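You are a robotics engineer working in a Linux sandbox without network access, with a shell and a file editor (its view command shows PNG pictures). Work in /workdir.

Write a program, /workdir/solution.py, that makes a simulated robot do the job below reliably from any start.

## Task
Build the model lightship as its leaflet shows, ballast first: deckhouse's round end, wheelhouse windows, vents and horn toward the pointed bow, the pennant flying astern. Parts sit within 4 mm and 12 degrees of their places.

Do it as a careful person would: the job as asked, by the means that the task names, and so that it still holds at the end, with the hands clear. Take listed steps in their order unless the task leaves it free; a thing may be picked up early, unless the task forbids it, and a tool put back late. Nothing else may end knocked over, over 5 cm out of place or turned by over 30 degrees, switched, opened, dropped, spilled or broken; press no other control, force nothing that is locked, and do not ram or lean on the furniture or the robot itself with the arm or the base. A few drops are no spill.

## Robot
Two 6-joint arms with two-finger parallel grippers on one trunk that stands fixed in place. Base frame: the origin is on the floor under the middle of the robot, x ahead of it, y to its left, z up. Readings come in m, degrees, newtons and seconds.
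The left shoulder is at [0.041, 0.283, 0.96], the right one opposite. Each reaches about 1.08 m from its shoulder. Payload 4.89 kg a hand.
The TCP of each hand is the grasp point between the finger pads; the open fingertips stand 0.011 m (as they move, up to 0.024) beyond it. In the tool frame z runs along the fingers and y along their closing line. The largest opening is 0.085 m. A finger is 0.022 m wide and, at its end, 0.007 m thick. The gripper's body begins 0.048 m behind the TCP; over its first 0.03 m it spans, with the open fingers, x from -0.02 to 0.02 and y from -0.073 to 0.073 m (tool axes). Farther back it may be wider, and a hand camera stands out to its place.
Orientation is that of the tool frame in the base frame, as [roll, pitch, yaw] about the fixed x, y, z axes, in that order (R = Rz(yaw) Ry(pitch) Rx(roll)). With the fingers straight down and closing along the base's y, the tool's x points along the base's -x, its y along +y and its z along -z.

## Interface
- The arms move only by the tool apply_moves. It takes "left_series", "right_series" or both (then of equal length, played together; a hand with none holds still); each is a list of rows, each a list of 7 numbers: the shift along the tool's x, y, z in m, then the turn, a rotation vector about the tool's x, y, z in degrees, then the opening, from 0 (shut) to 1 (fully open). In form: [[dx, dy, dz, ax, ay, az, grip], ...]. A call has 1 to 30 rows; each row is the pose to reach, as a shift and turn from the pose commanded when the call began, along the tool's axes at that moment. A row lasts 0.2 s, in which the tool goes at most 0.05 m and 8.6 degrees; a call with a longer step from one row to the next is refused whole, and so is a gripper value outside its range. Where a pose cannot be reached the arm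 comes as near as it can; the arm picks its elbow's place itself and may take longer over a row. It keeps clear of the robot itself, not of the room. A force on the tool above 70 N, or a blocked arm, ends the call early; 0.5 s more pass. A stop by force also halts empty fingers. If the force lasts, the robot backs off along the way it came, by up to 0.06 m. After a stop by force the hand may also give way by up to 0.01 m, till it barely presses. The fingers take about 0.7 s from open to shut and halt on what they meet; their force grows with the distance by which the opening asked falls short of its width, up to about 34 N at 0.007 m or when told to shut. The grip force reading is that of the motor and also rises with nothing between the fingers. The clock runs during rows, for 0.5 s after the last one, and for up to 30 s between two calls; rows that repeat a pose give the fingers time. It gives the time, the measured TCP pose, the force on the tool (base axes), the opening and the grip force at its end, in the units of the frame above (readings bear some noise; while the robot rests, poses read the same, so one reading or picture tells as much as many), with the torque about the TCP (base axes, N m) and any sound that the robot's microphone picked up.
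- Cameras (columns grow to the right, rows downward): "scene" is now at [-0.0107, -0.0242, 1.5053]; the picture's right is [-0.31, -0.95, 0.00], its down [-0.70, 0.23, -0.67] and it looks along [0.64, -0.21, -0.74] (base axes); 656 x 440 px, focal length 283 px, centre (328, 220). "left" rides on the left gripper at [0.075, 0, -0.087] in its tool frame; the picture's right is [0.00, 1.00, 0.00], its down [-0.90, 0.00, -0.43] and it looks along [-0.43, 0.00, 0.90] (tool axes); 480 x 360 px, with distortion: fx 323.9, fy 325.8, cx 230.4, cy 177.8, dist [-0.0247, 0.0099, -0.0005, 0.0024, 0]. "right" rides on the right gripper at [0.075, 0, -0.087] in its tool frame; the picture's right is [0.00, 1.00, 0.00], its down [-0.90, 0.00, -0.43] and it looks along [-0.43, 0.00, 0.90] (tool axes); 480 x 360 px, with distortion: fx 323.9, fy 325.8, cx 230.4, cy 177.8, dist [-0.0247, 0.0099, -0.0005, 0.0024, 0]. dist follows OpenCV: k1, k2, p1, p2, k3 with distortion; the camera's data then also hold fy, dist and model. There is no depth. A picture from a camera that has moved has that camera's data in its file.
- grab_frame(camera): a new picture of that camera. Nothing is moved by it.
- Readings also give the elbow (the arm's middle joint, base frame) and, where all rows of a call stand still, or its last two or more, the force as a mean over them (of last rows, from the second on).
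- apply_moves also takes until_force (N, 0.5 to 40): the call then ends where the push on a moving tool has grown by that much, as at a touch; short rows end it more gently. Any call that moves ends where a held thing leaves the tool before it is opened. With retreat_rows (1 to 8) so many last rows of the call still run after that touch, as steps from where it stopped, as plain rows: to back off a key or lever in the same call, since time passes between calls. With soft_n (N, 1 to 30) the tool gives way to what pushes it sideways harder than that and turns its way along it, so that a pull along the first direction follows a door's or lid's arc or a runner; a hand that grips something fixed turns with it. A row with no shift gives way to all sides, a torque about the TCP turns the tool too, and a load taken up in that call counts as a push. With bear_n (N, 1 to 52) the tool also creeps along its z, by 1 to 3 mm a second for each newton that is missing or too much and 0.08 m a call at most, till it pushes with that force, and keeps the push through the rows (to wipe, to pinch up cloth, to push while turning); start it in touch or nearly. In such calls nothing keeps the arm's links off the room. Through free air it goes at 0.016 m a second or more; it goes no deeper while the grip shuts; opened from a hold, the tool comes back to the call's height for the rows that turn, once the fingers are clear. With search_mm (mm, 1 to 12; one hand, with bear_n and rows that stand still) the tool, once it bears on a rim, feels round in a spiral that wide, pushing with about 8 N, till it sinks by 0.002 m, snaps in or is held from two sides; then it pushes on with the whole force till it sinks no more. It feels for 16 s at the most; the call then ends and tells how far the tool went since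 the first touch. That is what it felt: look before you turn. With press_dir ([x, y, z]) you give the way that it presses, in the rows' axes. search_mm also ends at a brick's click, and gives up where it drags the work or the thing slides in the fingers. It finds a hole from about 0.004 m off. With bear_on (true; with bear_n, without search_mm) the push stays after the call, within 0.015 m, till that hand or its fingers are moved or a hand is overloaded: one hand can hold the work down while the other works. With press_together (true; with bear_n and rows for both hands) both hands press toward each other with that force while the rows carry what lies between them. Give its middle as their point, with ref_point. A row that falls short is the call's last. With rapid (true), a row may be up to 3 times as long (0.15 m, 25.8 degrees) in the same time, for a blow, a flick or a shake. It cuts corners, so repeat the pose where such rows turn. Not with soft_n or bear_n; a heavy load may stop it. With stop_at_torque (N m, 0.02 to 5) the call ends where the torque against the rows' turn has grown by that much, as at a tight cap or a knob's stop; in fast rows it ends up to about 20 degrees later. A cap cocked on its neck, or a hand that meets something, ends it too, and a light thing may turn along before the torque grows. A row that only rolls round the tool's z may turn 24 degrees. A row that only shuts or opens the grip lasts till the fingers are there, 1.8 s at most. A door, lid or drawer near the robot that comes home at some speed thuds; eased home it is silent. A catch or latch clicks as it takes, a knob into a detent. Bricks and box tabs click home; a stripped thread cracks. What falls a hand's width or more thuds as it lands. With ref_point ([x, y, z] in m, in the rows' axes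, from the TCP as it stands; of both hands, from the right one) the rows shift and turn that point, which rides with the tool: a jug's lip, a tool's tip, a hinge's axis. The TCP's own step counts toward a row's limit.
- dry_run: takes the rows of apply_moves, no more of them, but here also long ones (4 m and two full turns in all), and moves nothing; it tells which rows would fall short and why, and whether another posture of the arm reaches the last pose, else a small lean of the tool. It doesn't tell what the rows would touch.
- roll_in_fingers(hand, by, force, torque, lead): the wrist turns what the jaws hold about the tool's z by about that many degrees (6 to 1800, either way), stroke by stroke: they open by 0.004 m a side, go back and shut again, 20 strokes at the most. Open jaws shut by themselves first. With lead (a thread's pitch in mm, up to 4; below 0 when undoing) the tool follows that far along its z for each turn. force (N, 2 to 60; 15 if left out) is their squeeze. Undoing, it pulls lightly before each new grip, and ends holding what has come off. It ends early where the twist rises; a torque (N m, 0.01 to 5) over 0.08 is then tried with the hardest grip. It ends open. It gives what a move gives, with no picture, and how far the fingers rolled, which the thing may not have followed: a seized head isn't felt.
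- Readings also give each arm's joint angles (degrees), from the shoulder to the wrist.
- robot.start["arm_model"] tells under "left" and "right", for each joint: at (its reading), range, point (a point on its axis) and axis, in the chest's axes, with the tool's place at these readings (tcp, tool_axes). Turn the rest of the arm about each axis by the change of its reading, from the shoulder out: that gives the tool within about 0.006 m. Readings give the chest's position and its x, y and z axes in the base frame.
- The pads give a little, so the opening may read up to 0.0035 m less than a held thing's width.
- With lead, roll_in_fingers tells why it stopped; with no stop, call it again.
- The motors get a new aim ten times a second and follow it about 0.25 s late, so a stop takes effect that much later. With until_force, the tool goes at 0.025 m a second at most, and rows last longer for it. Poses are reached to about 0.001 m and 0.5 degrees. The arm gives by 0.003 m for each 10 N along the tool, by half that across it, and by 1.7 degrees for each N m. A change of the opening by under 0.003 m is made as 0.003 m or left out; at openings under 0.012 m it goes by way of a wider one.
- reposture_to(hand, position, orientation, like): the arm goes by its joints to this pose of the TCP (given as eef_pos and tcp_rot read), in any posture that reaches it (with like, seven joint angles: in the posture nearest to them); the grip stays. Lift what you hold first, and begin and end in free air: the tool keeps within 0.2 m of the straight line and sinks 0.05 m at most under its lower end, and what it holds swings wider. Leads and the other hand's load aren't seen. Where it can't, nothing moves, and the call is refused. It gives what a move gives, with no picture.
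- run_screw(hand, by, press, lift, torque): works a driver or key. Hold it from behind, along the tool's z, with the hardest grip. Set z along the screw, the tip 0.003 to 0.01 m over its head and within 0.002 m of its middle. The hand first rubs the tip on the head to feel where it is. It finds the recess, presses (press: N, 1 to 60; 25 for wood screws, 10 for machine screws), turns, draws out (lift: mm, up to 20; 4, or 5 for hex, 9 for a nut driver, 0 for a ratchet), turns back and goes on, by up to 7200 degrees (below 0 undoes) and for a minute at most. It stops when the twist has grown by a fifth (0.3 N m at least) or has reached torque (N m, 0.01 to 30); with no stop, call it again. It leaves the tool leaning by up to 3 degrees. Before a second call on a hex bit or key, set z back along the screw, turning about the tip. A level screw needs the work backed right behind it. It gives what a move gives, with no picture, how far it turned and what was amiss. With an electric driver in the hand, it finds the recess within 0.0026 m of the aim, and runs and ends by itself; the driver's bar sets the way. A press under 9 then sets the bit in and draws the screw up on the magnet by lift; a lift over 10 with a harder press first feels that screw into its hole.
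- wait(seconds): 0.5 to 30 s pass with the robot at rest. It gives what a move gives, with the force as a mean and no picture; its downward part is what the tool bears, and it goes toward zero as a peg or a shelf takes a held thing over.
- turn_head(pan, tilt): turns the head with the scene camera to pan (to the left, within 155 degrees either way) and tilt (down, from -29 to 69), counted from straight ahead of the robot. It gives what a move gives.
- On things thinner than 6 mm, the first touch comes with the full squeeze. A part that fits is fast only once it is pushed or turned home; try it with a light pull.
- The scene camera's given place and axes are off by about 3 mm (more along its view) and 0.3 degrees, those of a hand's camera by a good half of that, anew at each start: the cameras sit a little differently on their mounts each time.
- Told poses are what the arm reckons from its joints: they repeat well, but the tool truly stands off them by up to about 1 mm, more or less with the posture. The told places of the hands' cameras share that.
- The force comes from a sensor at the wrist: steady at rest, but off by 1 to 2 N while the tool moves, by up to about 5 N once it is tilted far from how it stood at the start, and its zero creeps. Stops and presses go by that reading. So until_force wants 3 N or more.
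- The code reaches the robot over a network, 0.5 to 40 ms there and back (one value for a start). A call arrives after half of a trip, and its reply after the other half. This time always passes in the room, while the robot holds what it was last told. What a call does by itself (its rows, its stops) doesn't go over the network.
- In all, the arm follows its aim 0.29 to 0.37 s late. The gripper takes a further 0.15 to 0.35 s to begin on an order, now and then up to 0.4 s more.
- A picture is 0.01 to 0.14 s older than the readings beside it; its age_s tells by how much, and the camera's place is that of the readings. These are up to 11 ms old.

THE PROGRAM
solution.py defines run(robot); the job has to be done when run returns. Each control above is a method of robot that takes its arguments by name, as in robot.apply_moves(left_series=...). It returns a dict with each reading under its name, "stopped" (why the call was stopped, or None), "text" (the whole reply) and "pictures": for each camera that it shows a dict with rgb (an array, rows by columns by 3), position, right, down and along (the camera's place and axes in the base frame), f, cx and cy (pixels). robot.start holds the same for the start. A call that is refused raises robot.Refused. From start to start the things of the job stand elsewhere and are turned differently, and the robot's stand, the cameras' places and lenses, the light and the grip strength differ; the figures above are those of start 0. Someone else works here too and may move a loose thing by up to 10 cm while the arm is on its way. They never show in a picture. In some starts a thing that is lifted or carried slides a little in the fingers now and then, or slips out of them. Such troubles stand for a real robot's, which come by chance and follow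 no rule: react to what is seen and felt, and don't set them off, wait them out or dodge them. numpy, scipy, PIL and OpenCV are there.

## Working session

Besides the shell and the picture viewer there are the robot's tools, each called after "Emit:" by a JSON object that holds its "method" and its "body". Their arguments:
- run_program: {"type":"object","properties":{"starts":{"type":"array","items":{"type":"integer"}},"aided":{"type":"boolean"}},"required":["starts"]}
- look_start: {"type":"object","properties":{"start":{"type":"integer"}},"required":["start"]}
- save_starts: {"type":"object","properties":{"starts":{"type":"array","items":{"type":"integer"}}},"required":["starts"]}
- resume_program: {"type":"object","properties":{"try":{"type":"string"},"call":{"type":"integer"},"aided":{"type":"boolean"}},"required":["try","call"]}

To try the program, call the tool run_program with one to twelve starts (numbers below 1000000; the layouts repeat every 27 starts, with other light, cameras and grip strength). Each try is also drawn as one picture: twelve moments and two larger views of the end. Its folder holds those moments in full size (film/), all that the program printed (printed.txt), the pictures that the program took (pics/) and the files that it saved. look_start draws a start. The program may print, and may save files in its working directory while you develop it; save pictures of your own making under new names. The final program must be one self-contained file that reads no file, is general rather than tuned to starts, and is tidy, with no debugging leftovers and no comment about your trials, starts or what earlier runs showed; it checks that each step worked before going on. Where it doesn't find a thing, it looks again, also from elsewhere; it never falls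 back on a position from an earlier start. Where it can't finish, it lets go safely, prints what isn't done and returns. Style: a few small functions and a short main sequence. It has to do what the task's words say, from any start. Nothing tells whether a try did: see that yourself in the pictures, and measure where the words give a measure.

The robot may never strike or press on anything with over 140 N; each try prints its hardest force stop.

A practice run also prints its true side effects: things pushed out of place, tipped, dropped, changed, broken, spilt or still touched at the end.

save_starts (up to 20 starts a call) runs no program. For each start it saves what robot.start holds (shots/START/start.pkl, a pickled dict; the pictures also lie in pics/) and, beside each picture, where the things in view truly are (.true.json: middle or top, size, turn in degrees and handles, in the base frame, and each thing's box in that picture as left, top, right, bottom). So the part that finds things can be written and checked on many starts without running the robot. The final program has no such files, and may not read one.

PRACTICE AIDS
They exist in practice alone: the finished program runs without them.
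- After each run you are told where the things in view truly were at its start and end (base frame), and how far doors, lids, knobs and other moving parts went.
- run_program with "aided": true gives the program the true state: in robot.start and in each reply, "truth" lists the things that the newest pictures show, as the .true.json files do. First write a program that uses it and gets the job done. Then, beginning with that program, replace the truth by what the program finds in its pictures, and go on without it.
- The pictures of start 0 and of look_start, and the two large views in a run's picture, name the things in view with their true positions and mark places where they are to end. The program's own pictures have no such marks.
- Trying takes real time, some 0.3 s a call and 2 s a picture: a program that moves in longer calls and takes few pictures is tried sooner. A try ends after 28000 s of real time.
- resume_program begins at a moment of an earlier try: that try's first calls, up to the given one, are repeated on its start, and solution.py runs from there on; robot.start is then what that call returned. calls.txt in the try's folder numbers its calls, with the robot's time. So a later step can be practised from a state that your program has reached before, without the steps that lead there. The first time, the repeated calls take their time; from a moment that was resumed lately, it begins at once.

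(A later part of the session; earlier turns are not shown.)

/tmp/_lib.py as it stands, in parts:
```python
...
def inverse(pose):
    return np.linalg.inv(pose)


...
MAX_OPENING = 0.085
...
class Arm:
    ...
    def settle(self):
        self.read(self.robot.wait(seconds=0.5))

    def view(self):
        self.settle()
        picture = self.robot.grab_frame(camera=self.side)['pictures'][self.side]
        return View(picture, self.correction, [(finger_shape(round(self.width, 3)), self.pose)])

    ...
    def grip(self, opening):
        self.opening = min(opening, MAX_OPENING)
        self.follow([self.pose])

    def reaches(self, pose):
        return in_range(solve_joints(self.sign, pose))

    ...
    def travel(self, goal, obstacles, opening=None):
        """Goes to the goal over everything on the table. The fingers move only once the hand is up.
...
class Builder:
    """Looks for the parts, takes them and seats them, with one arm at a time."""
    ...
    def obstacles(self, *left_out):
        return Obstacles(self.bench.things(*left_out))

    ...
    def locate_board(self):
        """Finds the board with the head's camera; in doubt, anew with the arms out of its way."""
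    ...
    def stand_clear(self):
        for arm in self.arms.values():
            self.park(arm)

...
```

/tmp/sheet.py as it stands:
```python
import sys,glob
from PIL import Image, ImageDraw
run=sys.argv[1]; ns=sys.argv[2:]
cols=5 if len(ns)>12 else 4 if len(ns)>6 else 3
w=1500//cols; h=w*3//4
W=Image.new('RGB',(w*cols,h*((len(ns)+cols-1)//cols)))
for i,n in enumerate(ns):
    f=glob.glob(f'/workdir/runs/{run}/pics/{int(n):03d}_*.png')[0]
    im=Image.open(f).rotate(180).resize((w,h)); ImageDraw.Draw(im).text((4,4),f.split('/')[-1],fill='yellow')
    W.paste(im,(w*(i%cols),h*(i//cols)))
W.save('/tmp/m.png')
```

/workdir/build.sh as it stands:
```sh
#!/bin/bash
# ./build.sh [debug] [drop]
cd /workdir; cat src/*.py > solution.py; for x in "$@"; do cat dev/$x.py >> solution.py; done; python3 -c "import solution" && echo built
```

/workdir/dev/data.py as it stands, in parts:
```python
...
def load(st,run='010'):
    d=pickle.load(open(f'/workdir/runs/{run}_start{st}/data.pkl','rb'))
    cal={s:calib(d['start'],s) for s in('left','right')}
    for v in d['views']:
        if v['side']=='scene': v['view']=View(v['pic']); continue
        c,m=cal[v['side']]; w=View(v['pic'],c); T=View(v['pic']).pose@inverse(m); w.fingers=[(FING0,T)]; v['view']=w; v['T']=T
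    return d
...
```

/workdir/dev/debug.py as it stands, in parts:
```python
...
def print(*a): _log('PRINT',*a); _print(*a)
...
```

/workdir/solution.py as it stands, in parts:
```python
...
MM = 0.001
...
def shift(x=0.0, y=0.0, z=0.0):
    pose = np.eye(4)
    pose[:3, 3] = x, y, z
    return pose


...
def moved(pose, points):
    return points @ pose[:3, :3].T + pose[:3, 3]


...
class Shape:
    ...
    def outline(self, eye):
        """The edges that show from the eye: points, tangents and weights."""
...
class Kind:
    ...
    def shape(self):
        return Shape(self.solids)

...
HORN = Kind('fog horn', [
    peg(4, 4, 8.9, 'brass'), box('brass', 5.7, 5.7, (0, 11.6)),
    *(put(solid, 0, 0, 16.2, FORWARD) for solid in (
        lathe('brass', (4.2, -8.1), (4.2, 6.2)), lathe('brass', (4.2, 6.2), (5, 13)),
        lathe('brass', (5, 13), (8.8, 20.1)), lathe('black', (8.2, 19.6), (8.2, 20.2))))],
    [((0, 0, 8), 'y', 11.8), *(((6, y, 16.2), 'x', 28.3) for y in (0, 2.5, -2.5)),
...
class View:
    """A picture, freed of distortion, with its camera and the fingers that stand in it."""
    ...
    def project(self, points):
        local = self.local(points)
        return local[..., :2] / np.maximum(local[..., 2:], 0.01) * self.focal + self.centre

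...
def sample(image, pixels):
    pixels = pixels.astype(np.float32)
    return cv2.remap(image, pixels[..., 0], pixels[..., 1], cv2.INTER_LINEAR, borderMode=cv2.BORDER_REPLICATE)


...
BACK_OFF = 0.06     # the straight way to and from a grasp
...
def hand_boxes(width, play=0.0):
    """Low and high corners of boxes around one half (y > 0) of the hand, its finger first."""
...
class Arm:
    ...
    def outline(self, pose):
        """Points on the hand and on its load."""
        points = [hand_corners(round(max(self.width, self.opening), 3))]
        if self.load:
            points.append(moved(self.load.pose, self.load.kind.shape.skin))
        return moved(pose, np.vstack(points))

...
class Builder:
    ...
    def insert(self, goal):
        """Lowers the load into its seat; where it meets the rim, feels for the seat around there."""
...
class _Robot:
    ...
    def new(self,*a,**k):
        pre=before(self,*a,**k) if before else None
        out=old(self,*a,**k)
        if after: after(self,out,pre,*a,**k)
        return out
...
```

```bash
cd /workdir && sed -n '128,197p' runs/037_start340/log.txt | grep -v -E "board e|pregrasp|taken" | cut -c1-170; ls runs/037_start340/pics/*.png | xargs -n1 basename | sed 's/.png//' | sed -n '76,135p' | tr '\n' ' '
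```

```text
[357 634 1467 v82]    search windlass q1.01 c1.9 e0.82 at [ -27.9 -210.3   13.3] tilt 0
[357 634 1467 v82] PLAN windlass R cost 1.4 (grasp 0.8 w17) lean 0,0 tilt 0 from [ -27.9 -210.3   13.3]  1s
[373 665 1514 v85]    load mid [ 0.5 -0.   0.2] rot [ 0.1  0.6 -0.1] e0.74/0.74
[375 670 1533 v85]    lower [-0.1  0.2  0.6]mm [-0.2  0.  -0. ]d
[379 675 1551 v86]    seated windlass [-0.4 -0.1 -0.5]mm [-0.2 -0.4 -0.3]d e0.78/0.78
[388 695 1574 v88]    search skylight q0.99 c2.7 e0.73 at [-250.7  109.7   17.1] tilt 0
[388 695 1575 v88] PLAN skylight L cost 2.0 (grasp 1.4 w30) lean 0,0 tilt 0 from [-250.7  109.7   17.1]  1s
[401 716 1611 v91]    load mid [-0.3 -0.3  0.1] rot [ 2.  -0.  -0.1] e0.72/0.72
[404 723 1642 v91]    stop: stopped in row 13 (left hand): the force on the tool changed by as much as was asked; the commanded pose now lies on the row's line, as far al
[404 723 1642 v91]    lower [ 0.3 -0.7  0.8]mm [ 0.1 -0.  -0.1]d
[408 727 1650 v92]    seated skylight [-0.   0.3  1.1]mm [-0.2 -0.1 -0.2]d e0.78/0.78
[415 742 1669 v94]    search mast q0.95 c1.8 e0.76 at [ 380.3 -120.4   68.3] tilt 0
[415 742 1670 v94] PLAN mast R cost 0.2 (grasp 0.0 w16) lean 0,0 tilt 0 from [ 380.3 -120.4   68.3]  0s
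[428 760 1701 v97]    load mid [-0.6 -0.2 -0. ] rot [ 0.1 -0.3  0. ] e0.74/0.74
[430 766 1718 v97]    lower [ 0.   0.1 -0.2]mm [ 0.1 -0.1  0.2]d
[434 771 1731 v98]    seated mast [-0.1 -0.  -0. ]mm [-0.  -0.4 -0.1]d e0.75/0.76
[442 786 1754 v100]    search mast q0.99 c1.9 e0.81 at [-370.4 -120.1   68. ] tilt 0
[442 786 1755 v100] PLAN mast L cost 0.2 (grasp 0.0 w16) lean 0,0 tilt 0 from [-370.4 -120.    68. ]  0s
[455 806 1792 v103]    load mid [-0.3  0.1  0. ] rot [ 0.1 -0.4 -0. ] e0.80/0.80
[457 812 1813 v103]    lower [-0.5  1.1 -0.8]mm [0.2 0.2 0.4]d
[461 816 1829 v104]    seated mast [ 0.1 -0.1 -1.4]mm [-0.  -0.1  0.1]d e0.81/0.58
[467 824 1842 v106]    search lantern q1.07 c2.5 e0.82 at [-334.2  125.7   17.9] tilt 1
[467 824 1843 v106] PLAN lantern L cost 0.9 (grasp 0.0 w24) lean 15,15 tilt 1 from [-334.2  125.7   18.6]  1s
[480 846 1887 v109]    load mid [ 0.3 -0.   0.1] rot [ 0.1 -0.4  0. ] e0.81/0.81
[480 846 1887 v109]    host e0.75 [-1.3 -0.4 -0.6]mm [ 0.  -0.3  0. ]d
[482 852 1906 v109]    lower [-0.2  0.  -1. ]mm [0.1 0.2 0. ]d
[486 856 1914 v110]    seated lantern [ 0.3 -0.1 -0.3]mm [ 0.4 -0.2  0.1]d e0.84/0.84
[492 866 1929 v112]    search lantern q1.06 c2.6 e0.80 at [-335.4  -84.2   18.7] tilt 1
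[492 866 1929 v112] PLAN lantern L cost 0.2 (grasp 0.0 w24) lean 1,0 tilt 1 from [-335.4  -84.2   18.7]  0s
[505 886 1976 v115]    load mid [ 0.5 -0.1  0.1] rot [ 0.4 -0.1 -0. ] e0.76/0.77
[505 886 1976 v115]    host e0.82 [ 0.3  0.9 -0.1]mm [ 0.7 -0.3  0. ]d
[507 891 1997 v115]    lower [ 0.4 -0.2 -0.3]mm [-0.2 -0.1  0. ]d
[511 895 2008 v116]    seated lantern [ 0.2 -0.1  0.5]mm [-0.4  0.1  0. ]d e0.85/0.85
[530 927 2048 v122]    REVIEW ['fog horn'] [0.8, 0.82, 0.77, 0.85, 0.83, 0.89, 0.82, 0.84, 0.8, 0.39, 0.78, 0.74, 0.78, 0.79]
[537 937 2063 v124]    host e0.77 [-0.1 -0.3  0.4]mm [-0.2  0.2  0.8]d
[537 937 2063 v124]    CHECK FAILED 2 e0.30
[543 945 2082 v126]    search fog horn q0.88 c2.3 e0.66 at [111.8  27.4  89.3] tilt 95
[550 968 2114 v128]    search fog horn q0.91 c2.4 e0.67 at [111.3  27.3  89.3] tilt 101
[550 968 2229 v128] PRINT fog horn: there is no way to grasp it
[550 968 2229 v128] MISHAP
[559 1009 2271 v130]    search fog horn q0.90 c2.4 e0.65 at [112.1  27.4  89.4] tilt 96
[559 1009 2386 v130] PRINT fog horn: there is no way to grasp it
356_right 359_right 366_right 371_left 374_left 377_left 385_left 388_left 394_left 397_left 400_left 406_right 414_right 417_right 423_right 430_left 433_left 436_left 443_left 446_left 454_left 458_right 461_right 464_right 472_right 475_right 481_right 486_left 489_left 492_left 500_left 503_left 509_left 512_left 515_left 518_left 526_left 529_left 535_left 538_left 541_left 544_left 551_left 554_left 561_left 564_left 567_left 570_left 573_left 577_right 580_right 583_right 588_right 591_right 594_right 597_right 601_right 608_right 611_right 617_right 
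```

```bash
cd /workdir && ls runs/037_start340/pics/*.png | xargs -n1 basename | sed 's/.png//' | sed -n '74,80p' | tr '\n' ' '; python /tmp/sheet.py 037_start340 356 359 366 385 414 417 423 443 458 461 472 475 481 500 503 526
```

```text
343_right 348_right 356_right 359_right 366_right 371_left 374_left 
```

View /tmp/m.png

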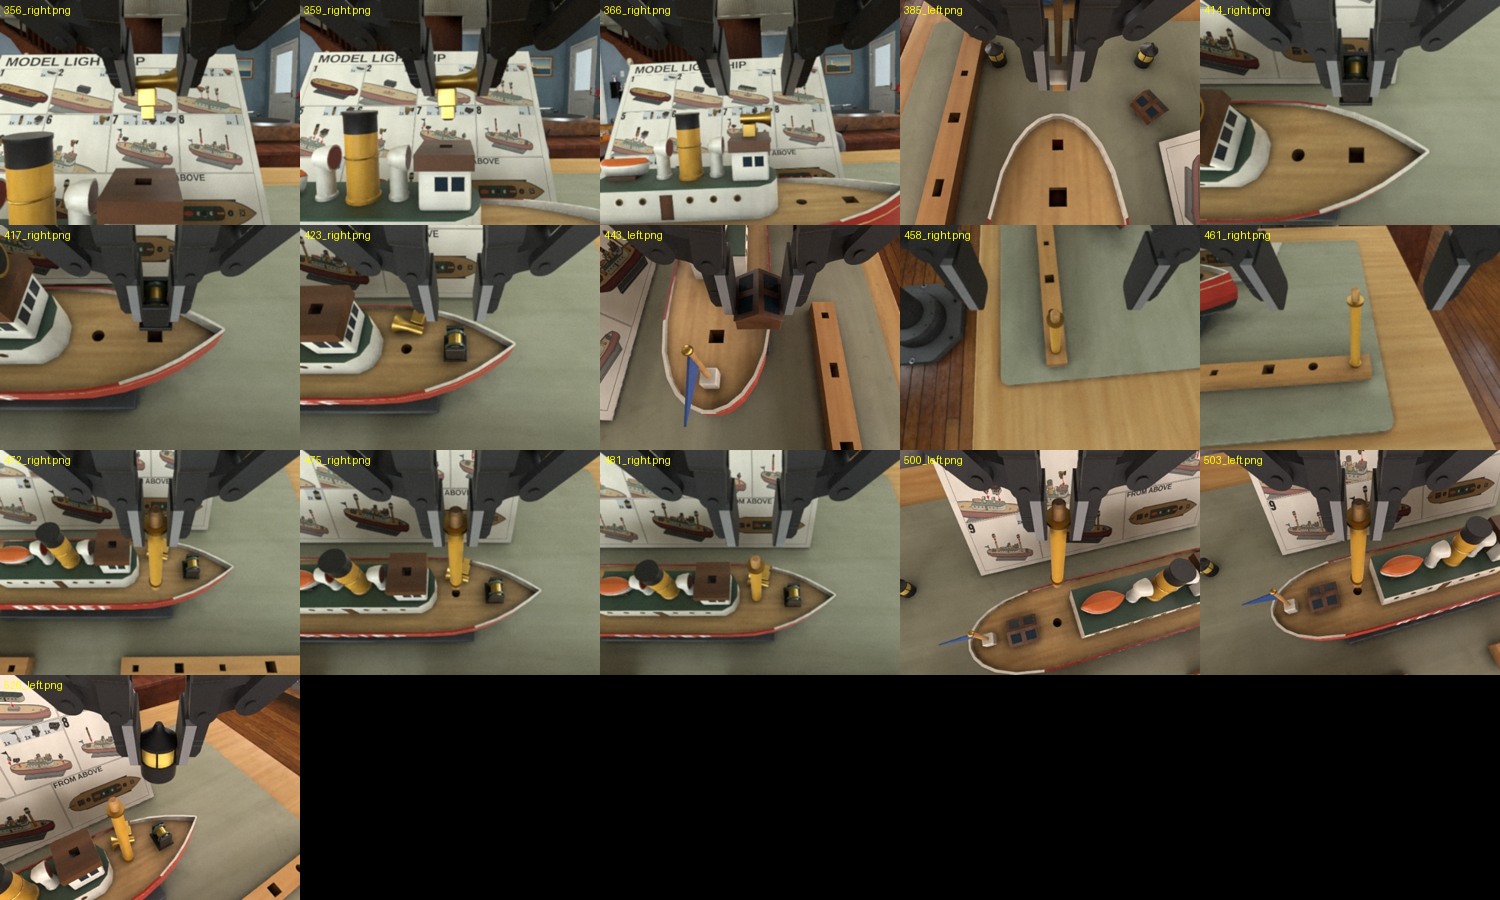

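```bash
cd /workdir && cat > dev/outline.py <<'E'


def run(robot):
    import pickle
    b=Builder(robot); b.locate_board(); L,R=b.arms[1],b.arms[-1]; b.stand_clear(); out=[]
    def frame(x,z,p):
        T=np.eye(4); T[:3,0]=x; T[:3,2]=z; T[:3,1]=np.cross(z,x); T[:3,3]=p; return T
    tool=frame((0,1,0),(0,0,-1),(.52,.2,1.05))
    L.travel(tool,b.obstacles(),MAX_OPENING)
    for dx in (0.06,0.0):
        cam=frame((-1,0,0),(0,1,0),(.52+dx,0.0,1.085)); t=cam@inverse(R.mount)
        print(R.reaches(t),t.round(2))
        R.travel(t,b.obstacles(),MAX_OPENING)
        for w in (.085,.06,.04,.023,.012):
            L.grip(w); L.settle(); v=R.view(); out.append((L.width,L.pose,v.pose,robot.grab_frame(camera='right')['pictures']['right'],R.correction))
    pickle.dump(out,open('outline.pkl','wb'))
E
./build.sh outline; grep -n "class View" -A45 src/d_vision.py
```

```text
built
3:class View:
4-    """A picture, freed of distortion, with its camera and the fingers that stand in it."""
5-
6-    def __init__(self, picture, correction=np.eye(4), fingers=()):
7-        self.focal, self.centre = picture['f'], np.array([picture['cx'], picture['cy']])
8-        self.size = np.array(picture['rgb'].shape[1::-1])
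9-        lens = np.array([[self.focal, 0, picture['cx']], [0, self.focal, picture['cy']], [0, 0, 1]])
10-        told = lens.copy()
11-        told[1, 1] = picture.get('fy', self.focal)
12-        maps = cv2.initUndistortRectifyMap(told, np.array(picture.get('dist', np.zeros(5)), float), None,
13-                                           lens, self.size.tolist(), cv2.CV_32FC1)
14-        self.image = sample(cv2.GaussianBlur(picture['rgb'].astype(np.float32), (0, 0), 0.6), np.dstack(maps[:2]))
15-        self.pose = camera_pose(picture) @ correction
16-        self.eye, self.fingers = self.pose[:3, 3], list(fingers)
17-
18-    def within(self, frame):
19-        """The same view, told in another frame."""
20-        view = copy(self)
21-        view.pose = inverse(frame) @ self.pose
22-        view.eye, view.fingers = view.pose[:3, 3], [(shape, inverse(frame) @ pose) for shape, pose in self.fingers]
23-        return view
24-
25-    def local(self, points):
26-        return (points - self.eye) @ self.pose[:3, :3]
27-
28-    def project(self, points):
29-        local = self.local(points)
30-        return local[..., :2] / np.maximum(local[..., 2:], 0.01) * self.focal + self.centre
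31-
32-    def rays(self, pixels):
33-        flat = (pixels - self.centre) / self.focal
34-        return unit(flat @ self.pose[:3, :2].T + self.pose[:3, 2])
35-
36-    def shows(self, points, others=()):
37-        """Which points are in the picture and not behind a finger or another thing."""
38-        pixels = self.project(points)
39-        inside = np.all((pixels > 4) & (pixels < self.size - 5), -1)
40-        met, _ = cast(self.eye, unit(points - self.eye), self.fingers + list(others))
41-        return inside & (met > length(points - self.eye) - 1.5 * MM)
42-
43-
44-def camera_pose(picture):
45-    pose = shift(*picture['position'])
46-    pose[:3, :3] = Rotation.from_matrix(np.column_stack([picture[k] for k in ('right', 'down', 'along')])).as_matrix()
47-    return pose
48-
```

Emit:
{"method": "run_program", "body": {"starts": [0], "aided": true}}

```text
start 0: the program ran to its end; ended at 53 s after 56 calls; force stops 0; side effects: none; picture: runs/038_start0/film.png
truly, at the start (base frame, m): ballast block middle [0.992, 0.238, 0.762], turned 5.0 degrees; deckhouse middle [0.813, -0.523, 0.76], turned -102.0 degrees; blue pennant middle [0.67, 0.151, 0.783], turned -54.0 degrees; skylight middle [0.752, 0.172, 0.762], turned 57.0 degrees; mast middle [0.725, 0.287, 0.814], turned -94.0 degrees; lifeboat middle [0.75, 0.029, 0.754], turned -102.0 degrees; cowl vent middle [0.624, -0.069, 0.77], turned 10.0 degrees; ship funnel middle [0.882, -0.46, 0.782], turned 153.0 degrees; cowl vent middle [0.623, -0.33, 0.77], turned 115.0 degrees; wheelhouse middle [0.643, -0.19, 0.763], turned -4.0 degrees; mast middle [0.676, -0.461, 0.815], turned -94.0 degrees; fog horn middle [0.717, -0.388, 0.753], turned 151.0 degrees; windlass middle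 [0.75, -0.395, 0.765], turned -61.0 degrees; masthead lantern middle [0.907, 0.228, 0.764], turned -147.0 degrees; masthead lantern middle [0.956, 0.184, 0.764], turned 155.0 degrees
truly, at the end (base frame, m): ballast block middle [0.992, 0.238, 0.762], turned 5.0 degrees; deckhouse middle [0.813, -0.523, 0.76], turned -102.0 degrees; blue pennant middle [0.67, 0.151, 0.783], turned -54.0 degrees; skylight middle [0.752, 0.172, 0.762], turned 57.0 degrees; mast middle [0.725, 0.287, 0.814], turned -94.0 degrees; lifeboat middle [0.75, 0.029, 0.754], turned -102.0 degrees; cowl vent middle [0.624, -0.069, 0.77], turned 10.0 degrees; ship funnel middle [0.882, -0.46, 0.782], turned 153.0 degrees; cowl vent middle [0.623, -0.33, 0.77], turned 115.0 degrees; wheelhouse middle [0.643, -0.19, 0.763], turned -4.0 degrees; mast middle [0.676, -0.461, 0.815], turned -94.0 degrees; fog horn middle [0.717, -0.388, 0.753], turned 151.0 degrees; windlass middle [0.75, -0.395, 0.765], turned -61.0 degrees; masthead lantern middle [0.907, 0.228, 0.764], turned -147.0 degrees; masthead lantern middle [0.956, 0.184, 0.764], turned 155.0 degrees
True [[ 0.   -1.    0.    0.58]
 [-0.43  0.    0.9   0.11]
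 [-0.9  -0.   -0.43  1.11]
 [ 0.    0.    0.    1.  ]]
True [[ 0.   -1.    0.    0.52]
 [-0.43  0.    0.9   0.11]
 [-0.9  -0.   -0.43  1.11]
 [ 0.    0.    0.    1.  ]]
```

```bash
cd /workdir && cat > dev/outshow.py <<'E'
import sys,pickle; sys.path.insert(0,'/workdir')
from solution import *
from PIL import Image, ImageDraw
D=pickle.load(open('/workdir/runs/038_start0/outline.pkl','rb'))
S=3.3; X=float(sys.argv[1])
W=Image.new('RGB',(int(90*S)*5,int(150*S)))
for i,(w,tool,_,pic,corr) in enumerate(D[:5]):
    v=View(pic,corr); side=np.sign(moved(inverse(tool),v.eye)[1])
    ys=np.arange(int(90*S))/S; zs=np.arange(int(150*S))/S-120
    P=np.stack([np.full((len(zs),len(ys)),X),*np.meshgrid(side*ys,zs)],-1)*MM
    im=sample(v.image,v.project(moved(tool,P)).astype(np.float32))
    im=Image.fromarray((255*(im/255).clip(0,1)**.55).astype(np.uint8)); d=ImageDraw.Draw(im)
    for lo,hi in hand_boxes(round(min(w,.085),3))/MM: d.rectangle([lo[1]*S,(lo[2]+120)*S,hi[1]*S,(hi[2]+120)*S],outline='red')
    for y in range(0,90,10): d.line([y*S,0,y*S,6],fill='yellow'); d.text((y*S-4,6),str(y),fill='yellow')
    for z in range(-110,30,10): d.text((0,(z+120)*S-5),str(z),fill='yellow')
    d.text((200,470),f'{w*1000:.1f}',fill='yellow')
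    W.paste(im,(int(90*S)*i,0))
W.save('/tmp/m.png')
E
python dev/outshow.py -12
```

```text
(no output)
```

View /tmp/m.png

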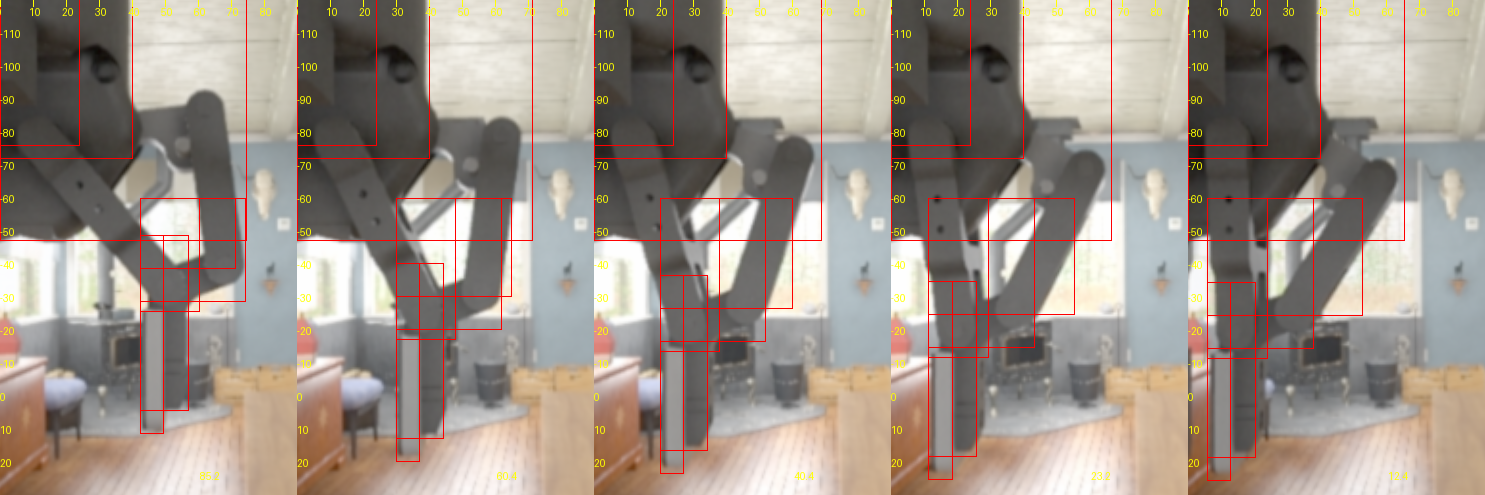

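```bash
cd /workdir && sed -n '412,424p' runs/037_start340/calls.txt; ls runs/037_start340/film; python - <<'E'
import pickle
from solution import *
np.set_printoptions(precision=1,suppress=True)
R=pickle.load(open('runs/037_start340/rec.pkl','rb'))
for r in R[84:87]:
    T=inverse(r['board'])@r['tool']; print(r['call'],r['side'],r['width'],T[:3,3]*1000,T[:3,0],T[:3,1],T[:3,2], r['load'] is not None and r['load'][:3,3]*1000)
r=R[86]; tool=r['tool']@shift(z=BACK_OFF); horn=r['parts'][7][0]
P=moved(inverse(tool)@horn,HORN.shape.corners)*1000; print(P.min(0),P.max(0))
E
cat > dev/peek2.py <<'E'


def run(robot):
    r=robot.wait(seconds=.5)
    print({k:r[k] for k in ('right_eef_pos','right_force','right_grip_width')})
    r=robot.grab_frame(camera='scene')
    print([(t['name'],t.get('middle',t.get('centre'))) for t in r['truth'] if 'horn' in t['name'] or 'wheel' in t['name']])
E
./build.sh peek2
```

```text
412 737.0 s grab_frame
413 740.8 s apply_moves
414 741.8 s wait
415 741.9 s grab_frame
416 745.8 s apply_moves
417 746.9 s wait
418 746.9 s grab_frame
419 748.4 s apply_moves
420 750.9 s apply_moves
421 752.2 s apply_moves
422 754.0 s apply_moves
423 757.1 s apply_moves
424 758.1 s wait
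00_0s.png
01_36s.png
02_96s.png
03_145s.png
04_212s.png
05_300s.png
06_419s.png
07_580s.png
08_798s.png
09_936s.png
10_1165s.png
11_1382s.png
370 right 0.0158 [154.2  34.7 151. ] [-0. -1.  0.] [-1.  0.  0.] [-0. -0. -1.] [-0.  -0.  29.1]
373 right 0.0158 [155.6   0.4 140.6] [-0. -1.  0.] [-1.  0.  0.] [-0. -0. -1.] [-0.  -0.  29.1]
379 right 0.0231 [155.2  -0.6 169.4] [-0. -1. -0.] [-1.  0.  0.] [-0.  0. -1.] False
[-10.3  73.8 -61.7] [  7.3 102.3 -27.7]
built
```

```bash
cd /workdir && sed -n '371,381p' runs/037_start340/calls.txt
```

```text
371 664.1 s apply_moves
372 665.2 s wait
373 665.2 s grab_frame
374 667.4 s apply_moves
375 670.5 s apply_moves
376 671.8 s apply_moves
377 673.7 s apply_moves
378 674.7 s wait
379 674.7 s grab_frame
380 679.6 s apply_moves
381 680.5 s apply_moves
```

Emit:
{"method": "resume_program", "body": {"try": "037_start340", "call": 376, "aided": true}}

```text
start 340: the program ran to its end; ended at 673 s after 2 calls; force stops 0; side effects: none; picture: runs/039_start340/film.png
truly, at the start (base frame, m): ballast block middle [0.589, 0.445, 0.761], turned 142.0 degrees; deckhouse middle [0.93, -0.309, 0.761], turned 2.0 degrees; blue pennant middle [0.596, 0.294, 0.777], turned -132.0 degrees; skylight middle [0.905, 0.299, 0.762], turned -53.0 degrees; mast middle [0.665, 0.399, 0.814], turned -85.0 degrees; lifeboat middle [0.665, 0.028, 0.762], turned 36.0 degrees; cowl vent middle [0.651, 0.167, 0.77], turned 19.0 degrees; ship funnel middle [0.642, -0.351, 0.776], turned -117.0 degrees; cowl vent middle [0.791, -0.292, 0.771], turned -17.0 degrees; wheelhouse middle [0.658, -0.296, 0.77], turned -171.0 degrees; mast middle [0.73, -0.348, 0.815], turned -85.0 degrees; fog horn middle [0.954, -0.242, 0.756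], turned -54.0 degrees; windlass middle [0.605, 0.05, 0.758], turned -28.0 degrees; masthead lantern middle [0.913, 0.383, 0.764], turned -118.0 degrees; masthead lantern middle [0.704, 0.367, 0.764], turned 167.0 degrees; blue child t-shirt middle [0.751, 0.587, 0.762], its own corners (two of the hem, then the upper outer ends) [[0.703, 0.559, 0.743], [0.755, 0.593, 0.742], [0.789, 0.528, 0.741], [0.698, 0.697, 0.741]], the middle of its top edge [0.794, 0.626, 0.742], 22% lying open
truly, at the end (base frame, m): ballast block middle [0.817, 0.041, 0.822], turned 95.0 degrees; deckhouse middle [0.817, 0.041, 0.841], turned -85.0 degrees; blue pennant middle [0.8, 0.24, 0.851], turned -86.0 degrees; skylight middle [0.905, 0.299, 0.762], turned -53.0 degrees; mast middle [0.665, 0.399, 0.814], turned -85.0 degrees; lifeboat middle [0.812, 0.1, 0.86], turned 96.0 degrees; cowl vent middle [0.816, 0.063, 0.868], turned -84.0 degrees; ship funnel middle [0.817, 0.037, 0.88], turned -177.0 degrees; cowl vent middle [0.82, 0.012, 0.868], turned -85.0 degrees; wheelhouse middle [0.822, -0.021, 0.868], turned -84.0 degrees; fog horn middle [0.854, -0.069, 0.834], turned 81.0 degrees; windlass middle [0.83, -0.114, 0.833], turned -85.0 degrees; masthead lantern middle [0.913, 0.383, 0.764], turned -118.0 degrees; masthead lantern middle [0.704, 0.367, 0.764], turned 167.0 degrees; lightship hull middle [0.817, 0.04, 0.791], turned -85.0 degrees; lightship project board middle [0.876, 0.046, 0.753], turned -85.0 degrees
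{'right_eef_pos': [0.8296, -0.1141, 0.8559], 'right_force': [-0.7, -1.1, 1.2], 'right_grip_width': 0.0231}
[('wheelhouse', [0.822, -0.021, 0.868]), ('fog horn', [0.854, -0.069, 0.834])]
```

```bash
cd /workdir && cat > dev/peek2.py <<'E'


def run(robot):
    def peek(r):
        t=robot.grab_frame(camera='scene')['truth']
        print(r['clock'],[r[k] for k in ('right_eef_pos','right_force','right_grip_width','right_elbow')],[{k:v for k,v in x.items() if k not in ('box','size','name')} for x in t if 'horn' in x['name']])
    peek(robot.wait(seconds=.5))
    for i in range(5):
        peek(robot.apply_moves(right_series=[[0,0,.006,0,0,0,0]],until_force=7))
E
./build.sh peek2
```

```text
built
```

Emit:
{"method": "resume_program", "body": {"try": "037_start340", "call": 373, "aided": true}}

```text
start 340: the program ran to its end; ended at 672 s after 12 calls; force stops 0; side effects: ship windlass is still touched; picture: runs/040_start340/film.png
truly, at the start (base frame, m): ballast block middle [0.589, 0.445, 0.761], turned 142.0 degrees; deckhouse middle [0.93, -0.309, 0.761], turned 2.0 degrees; blue pennant middle [0.596, 0.294, 0.777], turned -132.0 degrees; skylight middle [0.905, 0.299, 0.762], turned -53.0 degrees; mast middle [0.665, 0.399, 0.814], turned -85.0 degrees; lifeboat middle [0.665, 0.028, 0.762], turned 36.0 degrees; cowl vent middle [0.651, 0.167, 0.77], turned 19.0 degrees; ship funnel middle [0.642, -0.351, 0.776], turned -117.0 degrees; cowl vent middle [0.791, -0.292, 0.771], turned -17.0 degrees; wheelhouse middle [0.658, -0.296, 0.77], turned -171.0 degrees; mast middle [0.73, -0.348, 0.815], turned -85.0 degrees; fog horn middle [0.954, -0.242, 0.756], turned -54.0 degrees; windlass middle [0.605, 0.05, 0.758], turned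 -28.0 degrees; masthead lantern middle [0.913, 0.383, 0.764], turned -118.0 degrees; masthead lantern middle [0.704, 0.367, 0.764], turned 167.0 degrees; blue child t-shirt middle [0.751, 0.587, 0.762], its own corners (two of the hem, then the upper outer ends) [[0.703, 0.559, 0.743], [0.755, 0.593, 0.742], [0.789, 0.528, 0.741], [0.698, 0.697, 0.741]], the middle of its top edge [0.794, 0.626, 0.742], 22% lying open
truly, at the end (base frame, m): ballast block middle [0.817, 0.041, 0.822], turned 95.0 degrees; deckhouse middle [0.817, 0.041, 0.841], turned -85.0 degrees; blue pennant middle [0.8, 0.24, 0.851], turned -86.0 degrees; skylight middle [0.905, 0.299, 0.762], turned -53.0 degrees; mast middle [0.665, 0.399, 0.814], turned -85.0 degrees; lifeboat middle [0.812, 0.1, 0.86], turned 96.0 degrees; cowl vent middle [0.816, 0.063, 0.868], turned -84.0 degrees; ship funnel middle [0.817, 0.037, 0.88], turned -177.0 degrees; cowl vent middle [0.82, 0.013, 0.868], turned -85.0 degrees; wheelhouse middle [0.823, -0.021, 0.868], turned -87.0 degrees; fog horn middle [0.822, -0.026, 0.9], turned -87.0 degrees; windlass middle [0.83, -0.114, 0.843], turned -85.0 degrees; masthead lantern middle [0.913, 0.383, 0.764], turned -118.0 degrees; masthead lantern middle [0.704, 0.367, 0.764], turned 167.0 degrees; lightship hull middle [0.817, 0.04, 0.791], turned -85.0 degrees; lightship project board middle [0.876, 0.046, 0.753], turned -85.0 degrees
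666.3 [[0.8308, -0.1145, 0.8864], [-0.5, -0.4, 0.4], 0.0158, [0.3881, -0.341, 1.2189]] [{'centre': [0.822, -0.026, 0.9], 'yaw': -88.0, 'tilt': 0, 'foot_top_z': [0.883, 0.917]}]
667.3 [[0.8309, -0.1145, 0.8802], [-0.8, -1.7, 0.5], 0.0158, [0.389, -0.3411, 1.217]] [{'centre': [0.822, -0.026, 0.9], 'yaw': -88.0, 'tilt': 0, 'foot_top_z': [0.883, 0.917]}]
668.3 [[0.8308, -0.1146, 0.8745], [-1.0, -0.8, 1.1], 0.0158, [0.39, -0.341, 1.2161]] [{'centre': [0.822, -0.026, 0.9], 'yaw': -88.0, 'tilt': 0, 'foot_top_z': [0.883, 0.917]}]
669.2 [[0.831, -0.1146, 0.8688], [-1.0, -0.7, 0.0], 0.0158, [0.3911, -0.3409, 1.214]] [{'centre': [0.822, -0.026, 0.9], 'yaw': -88.0, 'tilt': 0, 'foot_top_z': [0.883, 0.917]}]
670.4 [[0.8308, -0.1145, 0.8664], [-1.1, -0.8, 0.2], 0.0158, [0.3919, -0.3409, 1.2139]] [{'centre': [0.822, -0.026, 0.9], 'yaw': -88.0, 'tilt': 0, 'foot_top_z': [0.883, 0.917]}]
671.5 [[0.8305, -0.1142, 0.8659], [-1.3, 0.3, 0.3], 0.0158, [0.3921, -0.3401, 1.214]] [{'centre': [0.822, -0.026, 0.9], 'yaw': -87.0, 'tilt': 0, 'foot_top_z': [0.883, 0.917]}]
```

```bash
cd /workdir && cat > dev/peek2.py <<'E'


def run(robot):
    def peek(r):
        t=robot.grab_frame(camera='scene')['truth']
        print(r['clock'],[r[k] for k in ('right_eef_pos','right_force','right_grip_width')],[[x[k] for k in ('centre','yaw','tilt')] for x in t if 'horn' in x['name'] or 'wheel' in x['name']])
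    peek(robot.wait(seconds=.5))
    for i in range(5):
        peek(robot.apply_moves(right_series=[[0,0,.005,0,0,0,0]],until_force=7))
    peek(robot.apply_moves(right_series=[[0,0,0,0,0,0,.0229/.085]]))
    peek(robot.wait(seconds=.5))
E
./build.sh peek2
```

```text
built
```

Emit:
{"method": "resume_program", "body": {"try": "037_start340", "call": 374, "aided": true}}

```text
start 340: the program ran to its end; ended at 676 s after 16 calls; force stops 0; side effects: none; picture: runs/041_start340/film.png
truly, at the start (base frame, m): ballast block middle [0.589, 0.445, 0.761], turned 142.0 degrees; deckhouse middle [0.93, -0.309, 0.761], turned 2.0 degrees; blue pennant middle [0.596, 0.294, 0.777], turned -132.0 degrees; skylight middle [0.905, 0.299, 0.762], turned -53.0 degrees; mast middle [0.665, 0.399, 0.814], turned -85.0 degrees; lifeboat middle [0.665, 0.028, 0.762], turned 36.0 degrees; cowl vent middle [0.651, 0.167, 0.77], turned 19.0 degrees; ship funnel middle [0.642, -0.351, 0.776], turned -117.0 degrees; cowl vent middle [0.791, -0.292, 0.771], turned -17.0 degrees; wheelhouse middle [0.658, -0.296, 0.77], turned -171.0 degrees; mast middle [0.73, -0.348, 0.815], turned -85.0 degrees; fog horn middle [0.954, -0.242, 0.756], turned -54.0 degrees; windlass middle [0.605, 0.05, 0.758], turned -28.0 degrees; masthead lantern middle [0.913, 0.383, 0.764], turned -118.0 degrees; masthead lantern middle [0.704, 0.367, 0.764], turned 167.0 degrees; blue child t-shirt middle [0.751, 0.587, 0.762], its own corners (two of the hem, then the upper outer ends) [[0.703, 0.559, 0.743], [0.755, 0.593, 0.742], [0.789, 0.528, 0.741], [0.698, 0.697, 0.741]], the middle of its top edge [0.794, 0.626, 0.742], 22% lying open
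truly, at the end (base frame, m): deckhouse middle [0.817, 0.041, 0.841], turned -85.0 degrees; blue pennant middle [0.8, 0.24, 0.851], turned -86.0 degrees; skylight middle [0.905, 0.299, 0.762], turned -53.0 degrees; mast middle [0.665, 0.399, 0.814], turned -85.0 degrees; lifeboat middle [0.812, 0.1, 0.86], turned 96.0 degrees; cowl vent middle [0.816, 0.063, 0.868], turned -84.0 degrees; ship funnel middle [0.817, 0.037, 0.88], turned -177.0 degrees; cowl vent middle [0.82, 0.013, 0.868], turned -85.0 degrees; wheelhouse middle [0.823, -0.021, 0.868], turned -87.0 degrees; fog horn middle [0.822, -0.027, 0.9], turned -87.0 degrees; windlass middle [0.83, -0.114, 0.833], turned -85.0 degrees; masthead lantern middle [0.913, 0.383, 0.764], turned -118.0 degrees; masthead lantern middle [0.704, 0.367, 0.764], turned 167.0 degrees; lightship hull middle [0.817, 0.04, 0.791], turned -85.0 degrees; lightship project board middle [0.876, 0.046, 0.753], turned -85.0 degrees; lightship leaflet middle [1.031, 0.059, 0.879], turned -85.0 degrees
668.4 [[0.8296, -0.1136, 0.8738], [-0.7, -1.2, 0.0], 0.0158] [[[0.823, -0.021, 0.868], -87.0, 0], [[0.822, -0.026, 0.9], -88.0, 0]]
669.4 [[0.8299, -0.1135, 0.8683], [-0.9, -0.9, 0.2], 0.0158] [[[0.823, -0.021, 0.868], -87.0, 0], [[0.822, -0.026, 0.9], -88.0, 0]]
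670.3 [[0.8297, -0.1136, 0.8634], [-0.7, -0.5, 0.6], 0.0158] [[[0.823, -0.021, 0.868], -87.0, 0], [[0.822, -0.026, 0.9], -88.0, 0]]
671.3 [[0.8297, -0.1136, 0.8583], [-1.1, -1.2, -0.1], 0.0158] [[[0.823, -0.021, 0.868], -87.0, 0], [[0.822, -0.026, 0.9], -87.0, 0]]
672.2 [[0.8298, -0.1135, 0.8556], [-1.4, -0.9, 3.7], 0.0158] [[[0.823, -0.021, 0.868], -87.0, 0], [[0.823, -0.027, 0.9], -88.0, 0]]
673.4 [[0.8299, -0.1135, 0.8556], [-1.2, -0.8, 1.5], 0.0158] [[[0.823, -0.021, 0.868], -87.0, 0], [[0.822, -0.027, 0.9], -87.0, 0]]
674.7 [[0.8298, -0.1135, 0.8556], [-0.8, -0.6, 0.7], 0.0231] [[[0.823, -0.021, 0.868], -87.0, 0], [[0.822, -0.027, 0.9], -87.0, 0]]
675.8 [[0.8299, -0.1135, 0.8556], [-1.1, -0.7, 0.7], 0.0231] [[[0.823, -0.021, 0.868], -87.0, 0], [[0.822, -0.027, 0.9], -87.0, 0]]
```

```bash
cd /workdir && cat > dev/peek2.py <<'E'


def run(robot):
    def peek(r):
        t=robot.grab_frame(camera='scene')['truth']
        print(r['clock'],[r[k] for k in ('right_eef_pos','right_force','right_grip_width')],[[x[k] for k in ('centre','yaw','tilt')] for x in t if 'horn' in x['name'] or 'wheel' in x['name']])
    print(robot.start['text'][:900])
    peek(robot.start); robot.grab_frame(camera='right')
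    peek(robot.wait(seconds=.5))
    peek(robot.apply_moves(right_series=[[0,0,0,0,0,0,.0229/.085]]))
    peek(robot.wait(seconds=.5))
E
./build.sh peek2
```

```text
built
```

Emit:
{"method": "resume_program", "body": {"try": "037_start340", "call": 375, "aided": true}}

```text
start 340: the program ran to its end; ended at 674 s after 8 calls; force stops 0; side effects: none; picture: runs/042_start340/film.png
truly, at the start (base frame, m): ballast block middle [0.589, 0.445, 0.761], turned 142.0 degrees; deckhouse middle [0.93, -0.309, 0.761], turned 2.0 degrees; blue pennant middle [0.596, 0.294, 0.777], turned -132.0 degrees; skylight middle [0.905, 0.299, 0.762], turned -53.0 degrees; mast middle [0.665, 0.399, 0.814], turned -85.0 degrees; lifeboat middle [0.665, 0.028, 0.762], turned 36.0 degrees; cowl vent middle [0.651, 0.167, 0.77], turned 19.0 degrees; ship funnel middle [0.642, -0.351, 0.776], turned -117.0 degrees; cowl vent middle [0.791, -0.292, 0.771], turned -17.0 degrees; wheelhouse middle [0.658, -0.296, 0.77], turned -171.0 degrees; mast middle [0.73, -0.348, 0.815], turned -85.0 degrees; fog horn middle [0.954, -0.242, 0.756], turned -54.0 degrees; windlass middle [0.605, 0.05, 0.758], turned -28.0 degrees; masthead lantern middle [0.913, 0.383, 0.764], turned -118.0 degrees; masthead lantern middle [0.704, 0.367, 0.764], turned 167.0 degrees; blue child t-shirt middle [0.751, 0.587, 0.762], its own corners (two of the hem, then the upper outer ends) [[0.703, 0.559, 0.743], [0.755, 0.593, 0.742], [0.789, 0.528, 0.741], [0.698, 0.697, 0.741]], the middle of its top edge [0.794, 0.626, 0.742], 22% lying open
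truly, at the end (base frame, m): deckhouse middle [0.817, 0.041, 0.841], turned -85.0 degrees; blue pennant middle [0.8, 0.24, 0.851], turned -86.0 degrees; skylight middle [0.905, 0.299, 0.762], turned -53.0 degrees; mast middle [0.665, 0.399, 0.814], turned -85.0 degrees; lifeboat middle [0.812, 0.1, 0.86], turned 96.0 degrees; cowl vent middle [0.816, 0.063, 0.868], turned -84.0 degrees; ship funnel middle [0.817, 0.037, 0.88], turned -177.0 degrees; cowl vent middle [0.82, 0.012, 0.868], turned -85.0 degrees; wheelhouse middle [0.822, -0.021, 0.868], turned -84.0 degrees; fog horn middle [0.854, -0.069, 0.834], turned 81.0 degrees; windlass middle [0.83, -0.114, 0.833], turned -85.0 degrees; masthead lantern middle [0.913, 0.383, 0.764], turned -118.0 degrees; masthead lantern middle [0.704, 0.367, 0.764], turned 167.0 degrees; lightship hull middle [0.817, 0.04, 0.791], turned -85.0 degrees; lightship project board middle [0.876, 0.046, 0.753], turned -85.0 degrees; lightship leaflet middle [1.031, 0.059, 0.879], turned -85.0 degrees
clock: 670.5
left_eef_pos: [0.3497, 0.6003, 1.1288]
left_tcp_rot: [-179.9, 0.0, 180.0]
left_force: [0.9, 0.2, -0.2]
left_wrist_torque: [-0.03, 0.11, 0.01]
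left_grip_width: 0.0848
left_grasp_force: 0.1
left_joint angles: [-55.0, -24.6, 0.0, 111.0, 86.3, 90.0, -55.1]
left_elbow: [-0.036, 0.2711, 1.346]
right_eef_pos: [0.8297, -0.1139, 0.8558]
right_tcp_rot: [-180.0, 0.8, -175.2]
right_force: [-1.1, -0.7, 2.1]
right_wrist_torque: [0.16, -0.07, -0.01]
right_grip_width: 0.0158
right_grasp_force: 39.6
right_joint angles: [12.4, 53.2, 0.0, 54.3, 108.3, 90.1, 7.6]
right_elbow: [0.3912, -0.3401, 1.214]
right joints allow a turn about the tool's z of: [160.0, -180.0]
chest position: [0.0002, -0.0, 0.9599]
chest axes: [[1.0, 0.0, 0.0], [0.0, 1.0, 0.0], [0.0, 0.0, 1.0]]
head pan, tilt: [1.1, 45.6]
stopped in row 13 (right hand): the force on the tool changed by as much as was asked; the commanded po
670.5 [[0.8297, -0.1139, 0.8558], [-1.1, -0.7, 2.1], 0.0158] [[[0.822, -0.021, 0.868], -84.0, 0], [[0.854, -0.069, 0.834], 81.0, 102]]
671.6 [[0.8297, -0.1139, 0.8558], [-0.8, -1.0, 0.8], 0.0158] [[[0.822, -0.021, 0.868], -84.0, 0], [[0.854, -0.069, 0.834], 81.0, 102]]
672.9 [[0.8297, -0.1139, 0.8558], [-0.8, -0.9, 1.1], 0.0231] [[[0.822, -0.021, 0.868], -84.0, 0], [[0.854, -0.069, 0.834], 81.0, 102]]
674.0 [[0.8297, -0.1139, 0.8557], [-0.7, -0.6, 0.8], 0.0231] [[[0.822, -0.021, 0.868], -84.0, 0], [[0.854, -0.069, 0.834], 81.0, 102]]
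```

```bash
cd /workdir && cat > dev/peek2.py <<'E'


def run(robot):
    def peek(r):
        t=robot.grab_frame(camera='scene')['truth']
        print([r[k] for k in ('right_eef_pos','right_force')],[[x[k] for k in ('centre','yaw','tilt')] for x in t if 'horn' in x['name'] or 'wheel' in x['name']])
    def mv(x,y,z,g,n=4,**k): return robot.apply_moves(right_series=[[x*i/n,y*i/n,z*i/n,0,0,0,g] for i in range(1,n+1)],**k)
    g=.0158/.085
    mv(0,0,-.03,0); mv(0,-.12,0,0); mv(0,0,.11,0,8); mv(0,0,0,.4,1); mv(0,0,-.11,.4,8); mv(0,0,0,g,1); mv(0,.12,0,g); peek(mv(0,0,.03,g))
    peek(mv(0,0,.018,g,10,until_force=7))
    for i in range(9):
        peek(mv(0,.002,0,g,1,until_force=4))
E
./build.sh peek2
```

```text
built
```

Emit:
{"method": "resume_program", "body": {"try": "037_start340", "call": 374, "aided": true}}

```text
start 340: the program ran to its end; ended at 693 s after 29 calls; force stops 0; side effects: ship horn is still touched; picture: runs/043_start340/film.png
truly, at the start (base frame, m): ballast block middle [0.589, 0.445, 0.761], turned 142.0 degrees; deckhouse middle [0.93, -0.309, 0.761], turned 2.0 degrees; blue pennant middle [0.596, 0.294, 0.777], turned -132.0 degrees; skylight middle [0.905, 0.299, 0.762], turned -53.0 degrees; mast middle [0.665, 0.399, 0.814], turned -85.0 degrees; lifeboat middle [0.665, 0.028, 0.762], turned 36.0 degrees; cowl vent middle [0.651, 0.167, 0.77], turned 19.0 degrees; ship funnel middle [0.642, -0.351, 0.776], turned -117.0 degrees; cowl vent middle [0.791, -0.292, 0.771], turned -17.0 degrees; wheelhouse middle [0.658, -0.296, 0.77], turned -171.0 degrees; mast middle [0.73, -0.348, 0.815], turned -85.0 degrees; fog horn middle [0.954, -0.242, 0.756], turned -54.0 degrees; windlass middle [0.605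, 0.05, 0.758], turned -28.0 degrees; masthead lantern middle [0.913, 0.383, 0.764], turned -118.0 degrees; masthead lantern middle [0.704, 0.367, 0.764], turned 167.0 degrees; blue child t-shirt middle [0.751, 0.587, 0.762], its own corners (two of the hem, then the upper outer ends) [[0.703, 0.559, 0.743], [0.755, 0.593, 0.742], [0.789, 0.528, 0.741], [0.698, 0.697, 0.741]], the middle of its top edge [0.794, 0.626, 0.742], 22% lying open
truly, at the end (base frame, m): deckhouse middle [0.817, 0.041, 0.841], turned -85.0 degrees; blue pennant middle [0.8, 0.24, 0.851], turned -86.0 degrees; skylight middle [0.905, 0.299, 0.762], turned -53.0 degrees; mast middle [0.665, 0.399, 0.814], turned -85.0 degrees; lifeboat middle [0.812, 0.1, 0.86], turned 96.0 degrees; cowl vent middle [0.816, 0.063, 0.868], turned -84.0 degrees; ship funnel middle [0.817, 0.037, 0.88], turned -177.0 degrees; cowl vent middle [0.82, 0.013, 0.868], turned -85.0 degrees; wheelhouse middle [0.823, -0.02, 0.868], turned -85.0 degrees; fog horn middle [0.823, -0.025, 0.9], turned -85.0 degrees; windlass middle [0.842, -0.234, 0.765], turned -85.0 degrees; masthead lantern middle [0.913, 0.383, 0.764], turned -118.0 degrees; masthead lantern middle [0.704, 0.367, 0.764], turned 167.0 degrees; lightship hull middle [0.817, 0.04, 0.791], turned -85.0 degrees; lightship project board middle [0.876, 0.046, 0.753], turned -85.0 degrees; lightship leaflet middle [1.031, 0.059, 0.879], turned -85.0 degrees
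[[0.83, -0.1139, 0.8734], [-0.7, -0.9, 0.6]] [[[0.823, -0.021, 0.868], -87.0, 0], [[0.822, -0.026, 0.9], -87.0, 0]]
[[0.83, -0.114, 0.8551], [-1.0, -0.8, 0.5]] [[[0.823, -0.021, 0.868], -87.0, 0], [[0.822, -0.026, 0.9], -87.0, 0]]
[[0.8301, -0.1119, 0.8551], [-0.6, -0.6, -0.3]] [[[0.823, -0.021, 0.868], -87.0, 0], [[0.822, -0.026, 0.9], -87.0, 0]]
[[0.8299, -0.1099, 0.8551], [-1.2, -1.2, 0.6]] [[[0.823, -0.021, 0.868], -87.0, 0], [[0.822, -0.026, 0.9], -87.0, 0]]
[[0.8296, -0.1078, 0.8551], [-0.7, -1.1, 0.2]] [[[0.823, -0.021, 0.868], -87.0, 0], [[0.822, -0.026, 0.9], -87.0, 0]]
[[0.8298, -0.1059, 0.8549], [-0.8, -1.4, 0.9]] [[[0.823, -0.021, 0.868], -87.0, 0], [[0.822, -0.026, 0.9], -87.0, 0]]
[[0.8287, -0.104, 0.8554], [-1.0, -1.1, 0.6]] [[[0.823, -0.021, 0.868], -87.0, 0], [[0.822, -0.026, 0.9], -87.0, 0]]
[[0.829, -0.102, 0.8555], [-0.9, -1.4, 0.7]] [[[0.823, -0.021, 0.868], -87.0, 0], [[0.822, -0.026, 0.9], -87.0, 0]]
[[0.829, -0.1002, 0.856], [-0.3, -2.5, 2.3]] [[[0.823, -0.02, 0.868], -86.0, 1], [[0.822, -0.025, 0.9], -86.0, 1]]
[[0.8292, -0.0998, 0.8563], [-0.8, -1.4, 0.7]] [[[0.823, -0.02, 0.868], -85.0, 0], [[0.823, -0.026, 0.9], -85.0, 0]]
[[0.8297, -0.0986, 0.8571], [-1.3, -3.7, 5.2]] [[[0.823, -0.02, 0.868], -85.0, 1], [[0.823, -0.025, 0.9], -85.0, 1]]
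```

```bash
cd /workdir && for d in runs/0[1-3]*; do [ -f $d/printed.txt ] && grep -H "has moved" $d/printed.txt; done | sed 's/runs.//; s/.printed.txt//; s/: it has moved//' | tr '\n' ';'; echo; grep -h REVIEW runs/*/log.txt | grep -v "REVIEW \[\]" | cut -c1-150; grep -l "is built" runs/*/printed.txt | wc -l; grep -h REVIEW runs/*/log.txt | python -c "
import sys,re,numpy as np
E=[eval(l[l.rindex('['):]) for l in sys.stdin]; print(len(E),np.sort(np.concatenate(E))[:14])"
```

```text
013_start110:ballast;013_start113:ballast;015_start164:windlass;015_start164:windlass;015_start164:windlass;015_start164:windlass;015_start164:windlass;015_start164:windlass;015_start164:windlass;015_start164:windlass;015_start165:windlass;020_start196:fog horn;020_start197:lantern;020_start199:lifeboat;021_start203:lantern;022_start204:windlass;022_start205:lantern;022_start210:deckhouse;024_start233:windlass;024_start243:wheelhouse;030_start256:lantern;033_start307:lantern;033_start311:lantern;034_start313:cowl vent;036_start340:lifeboat;037_start350:lantern;
[476 826 1780 v110]    REVIEW ['deckhouse', 'lifeboat'] [0.81, 0.73, 0.81, 0.83, 0.84, 0.83, 0.88, 0.83, 0.83, 0.79, 0.79, 0.78, 0.8, 0.82]
[530 927 2048 v122]    REVIEW ['fog horn'] [0.8, 0.82, 0.77, 0.85, 0.83, 0.89, 0.82, 0.84, 0.8, 0.39, 0.78, 0.74, 0.78, 0.79]
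61
47 [0.39 0.6  0.63 0.65 0.66 0.67 0.67 0.68 0.68 0.68 0.69 0.69 0.69 0.7 ]
```

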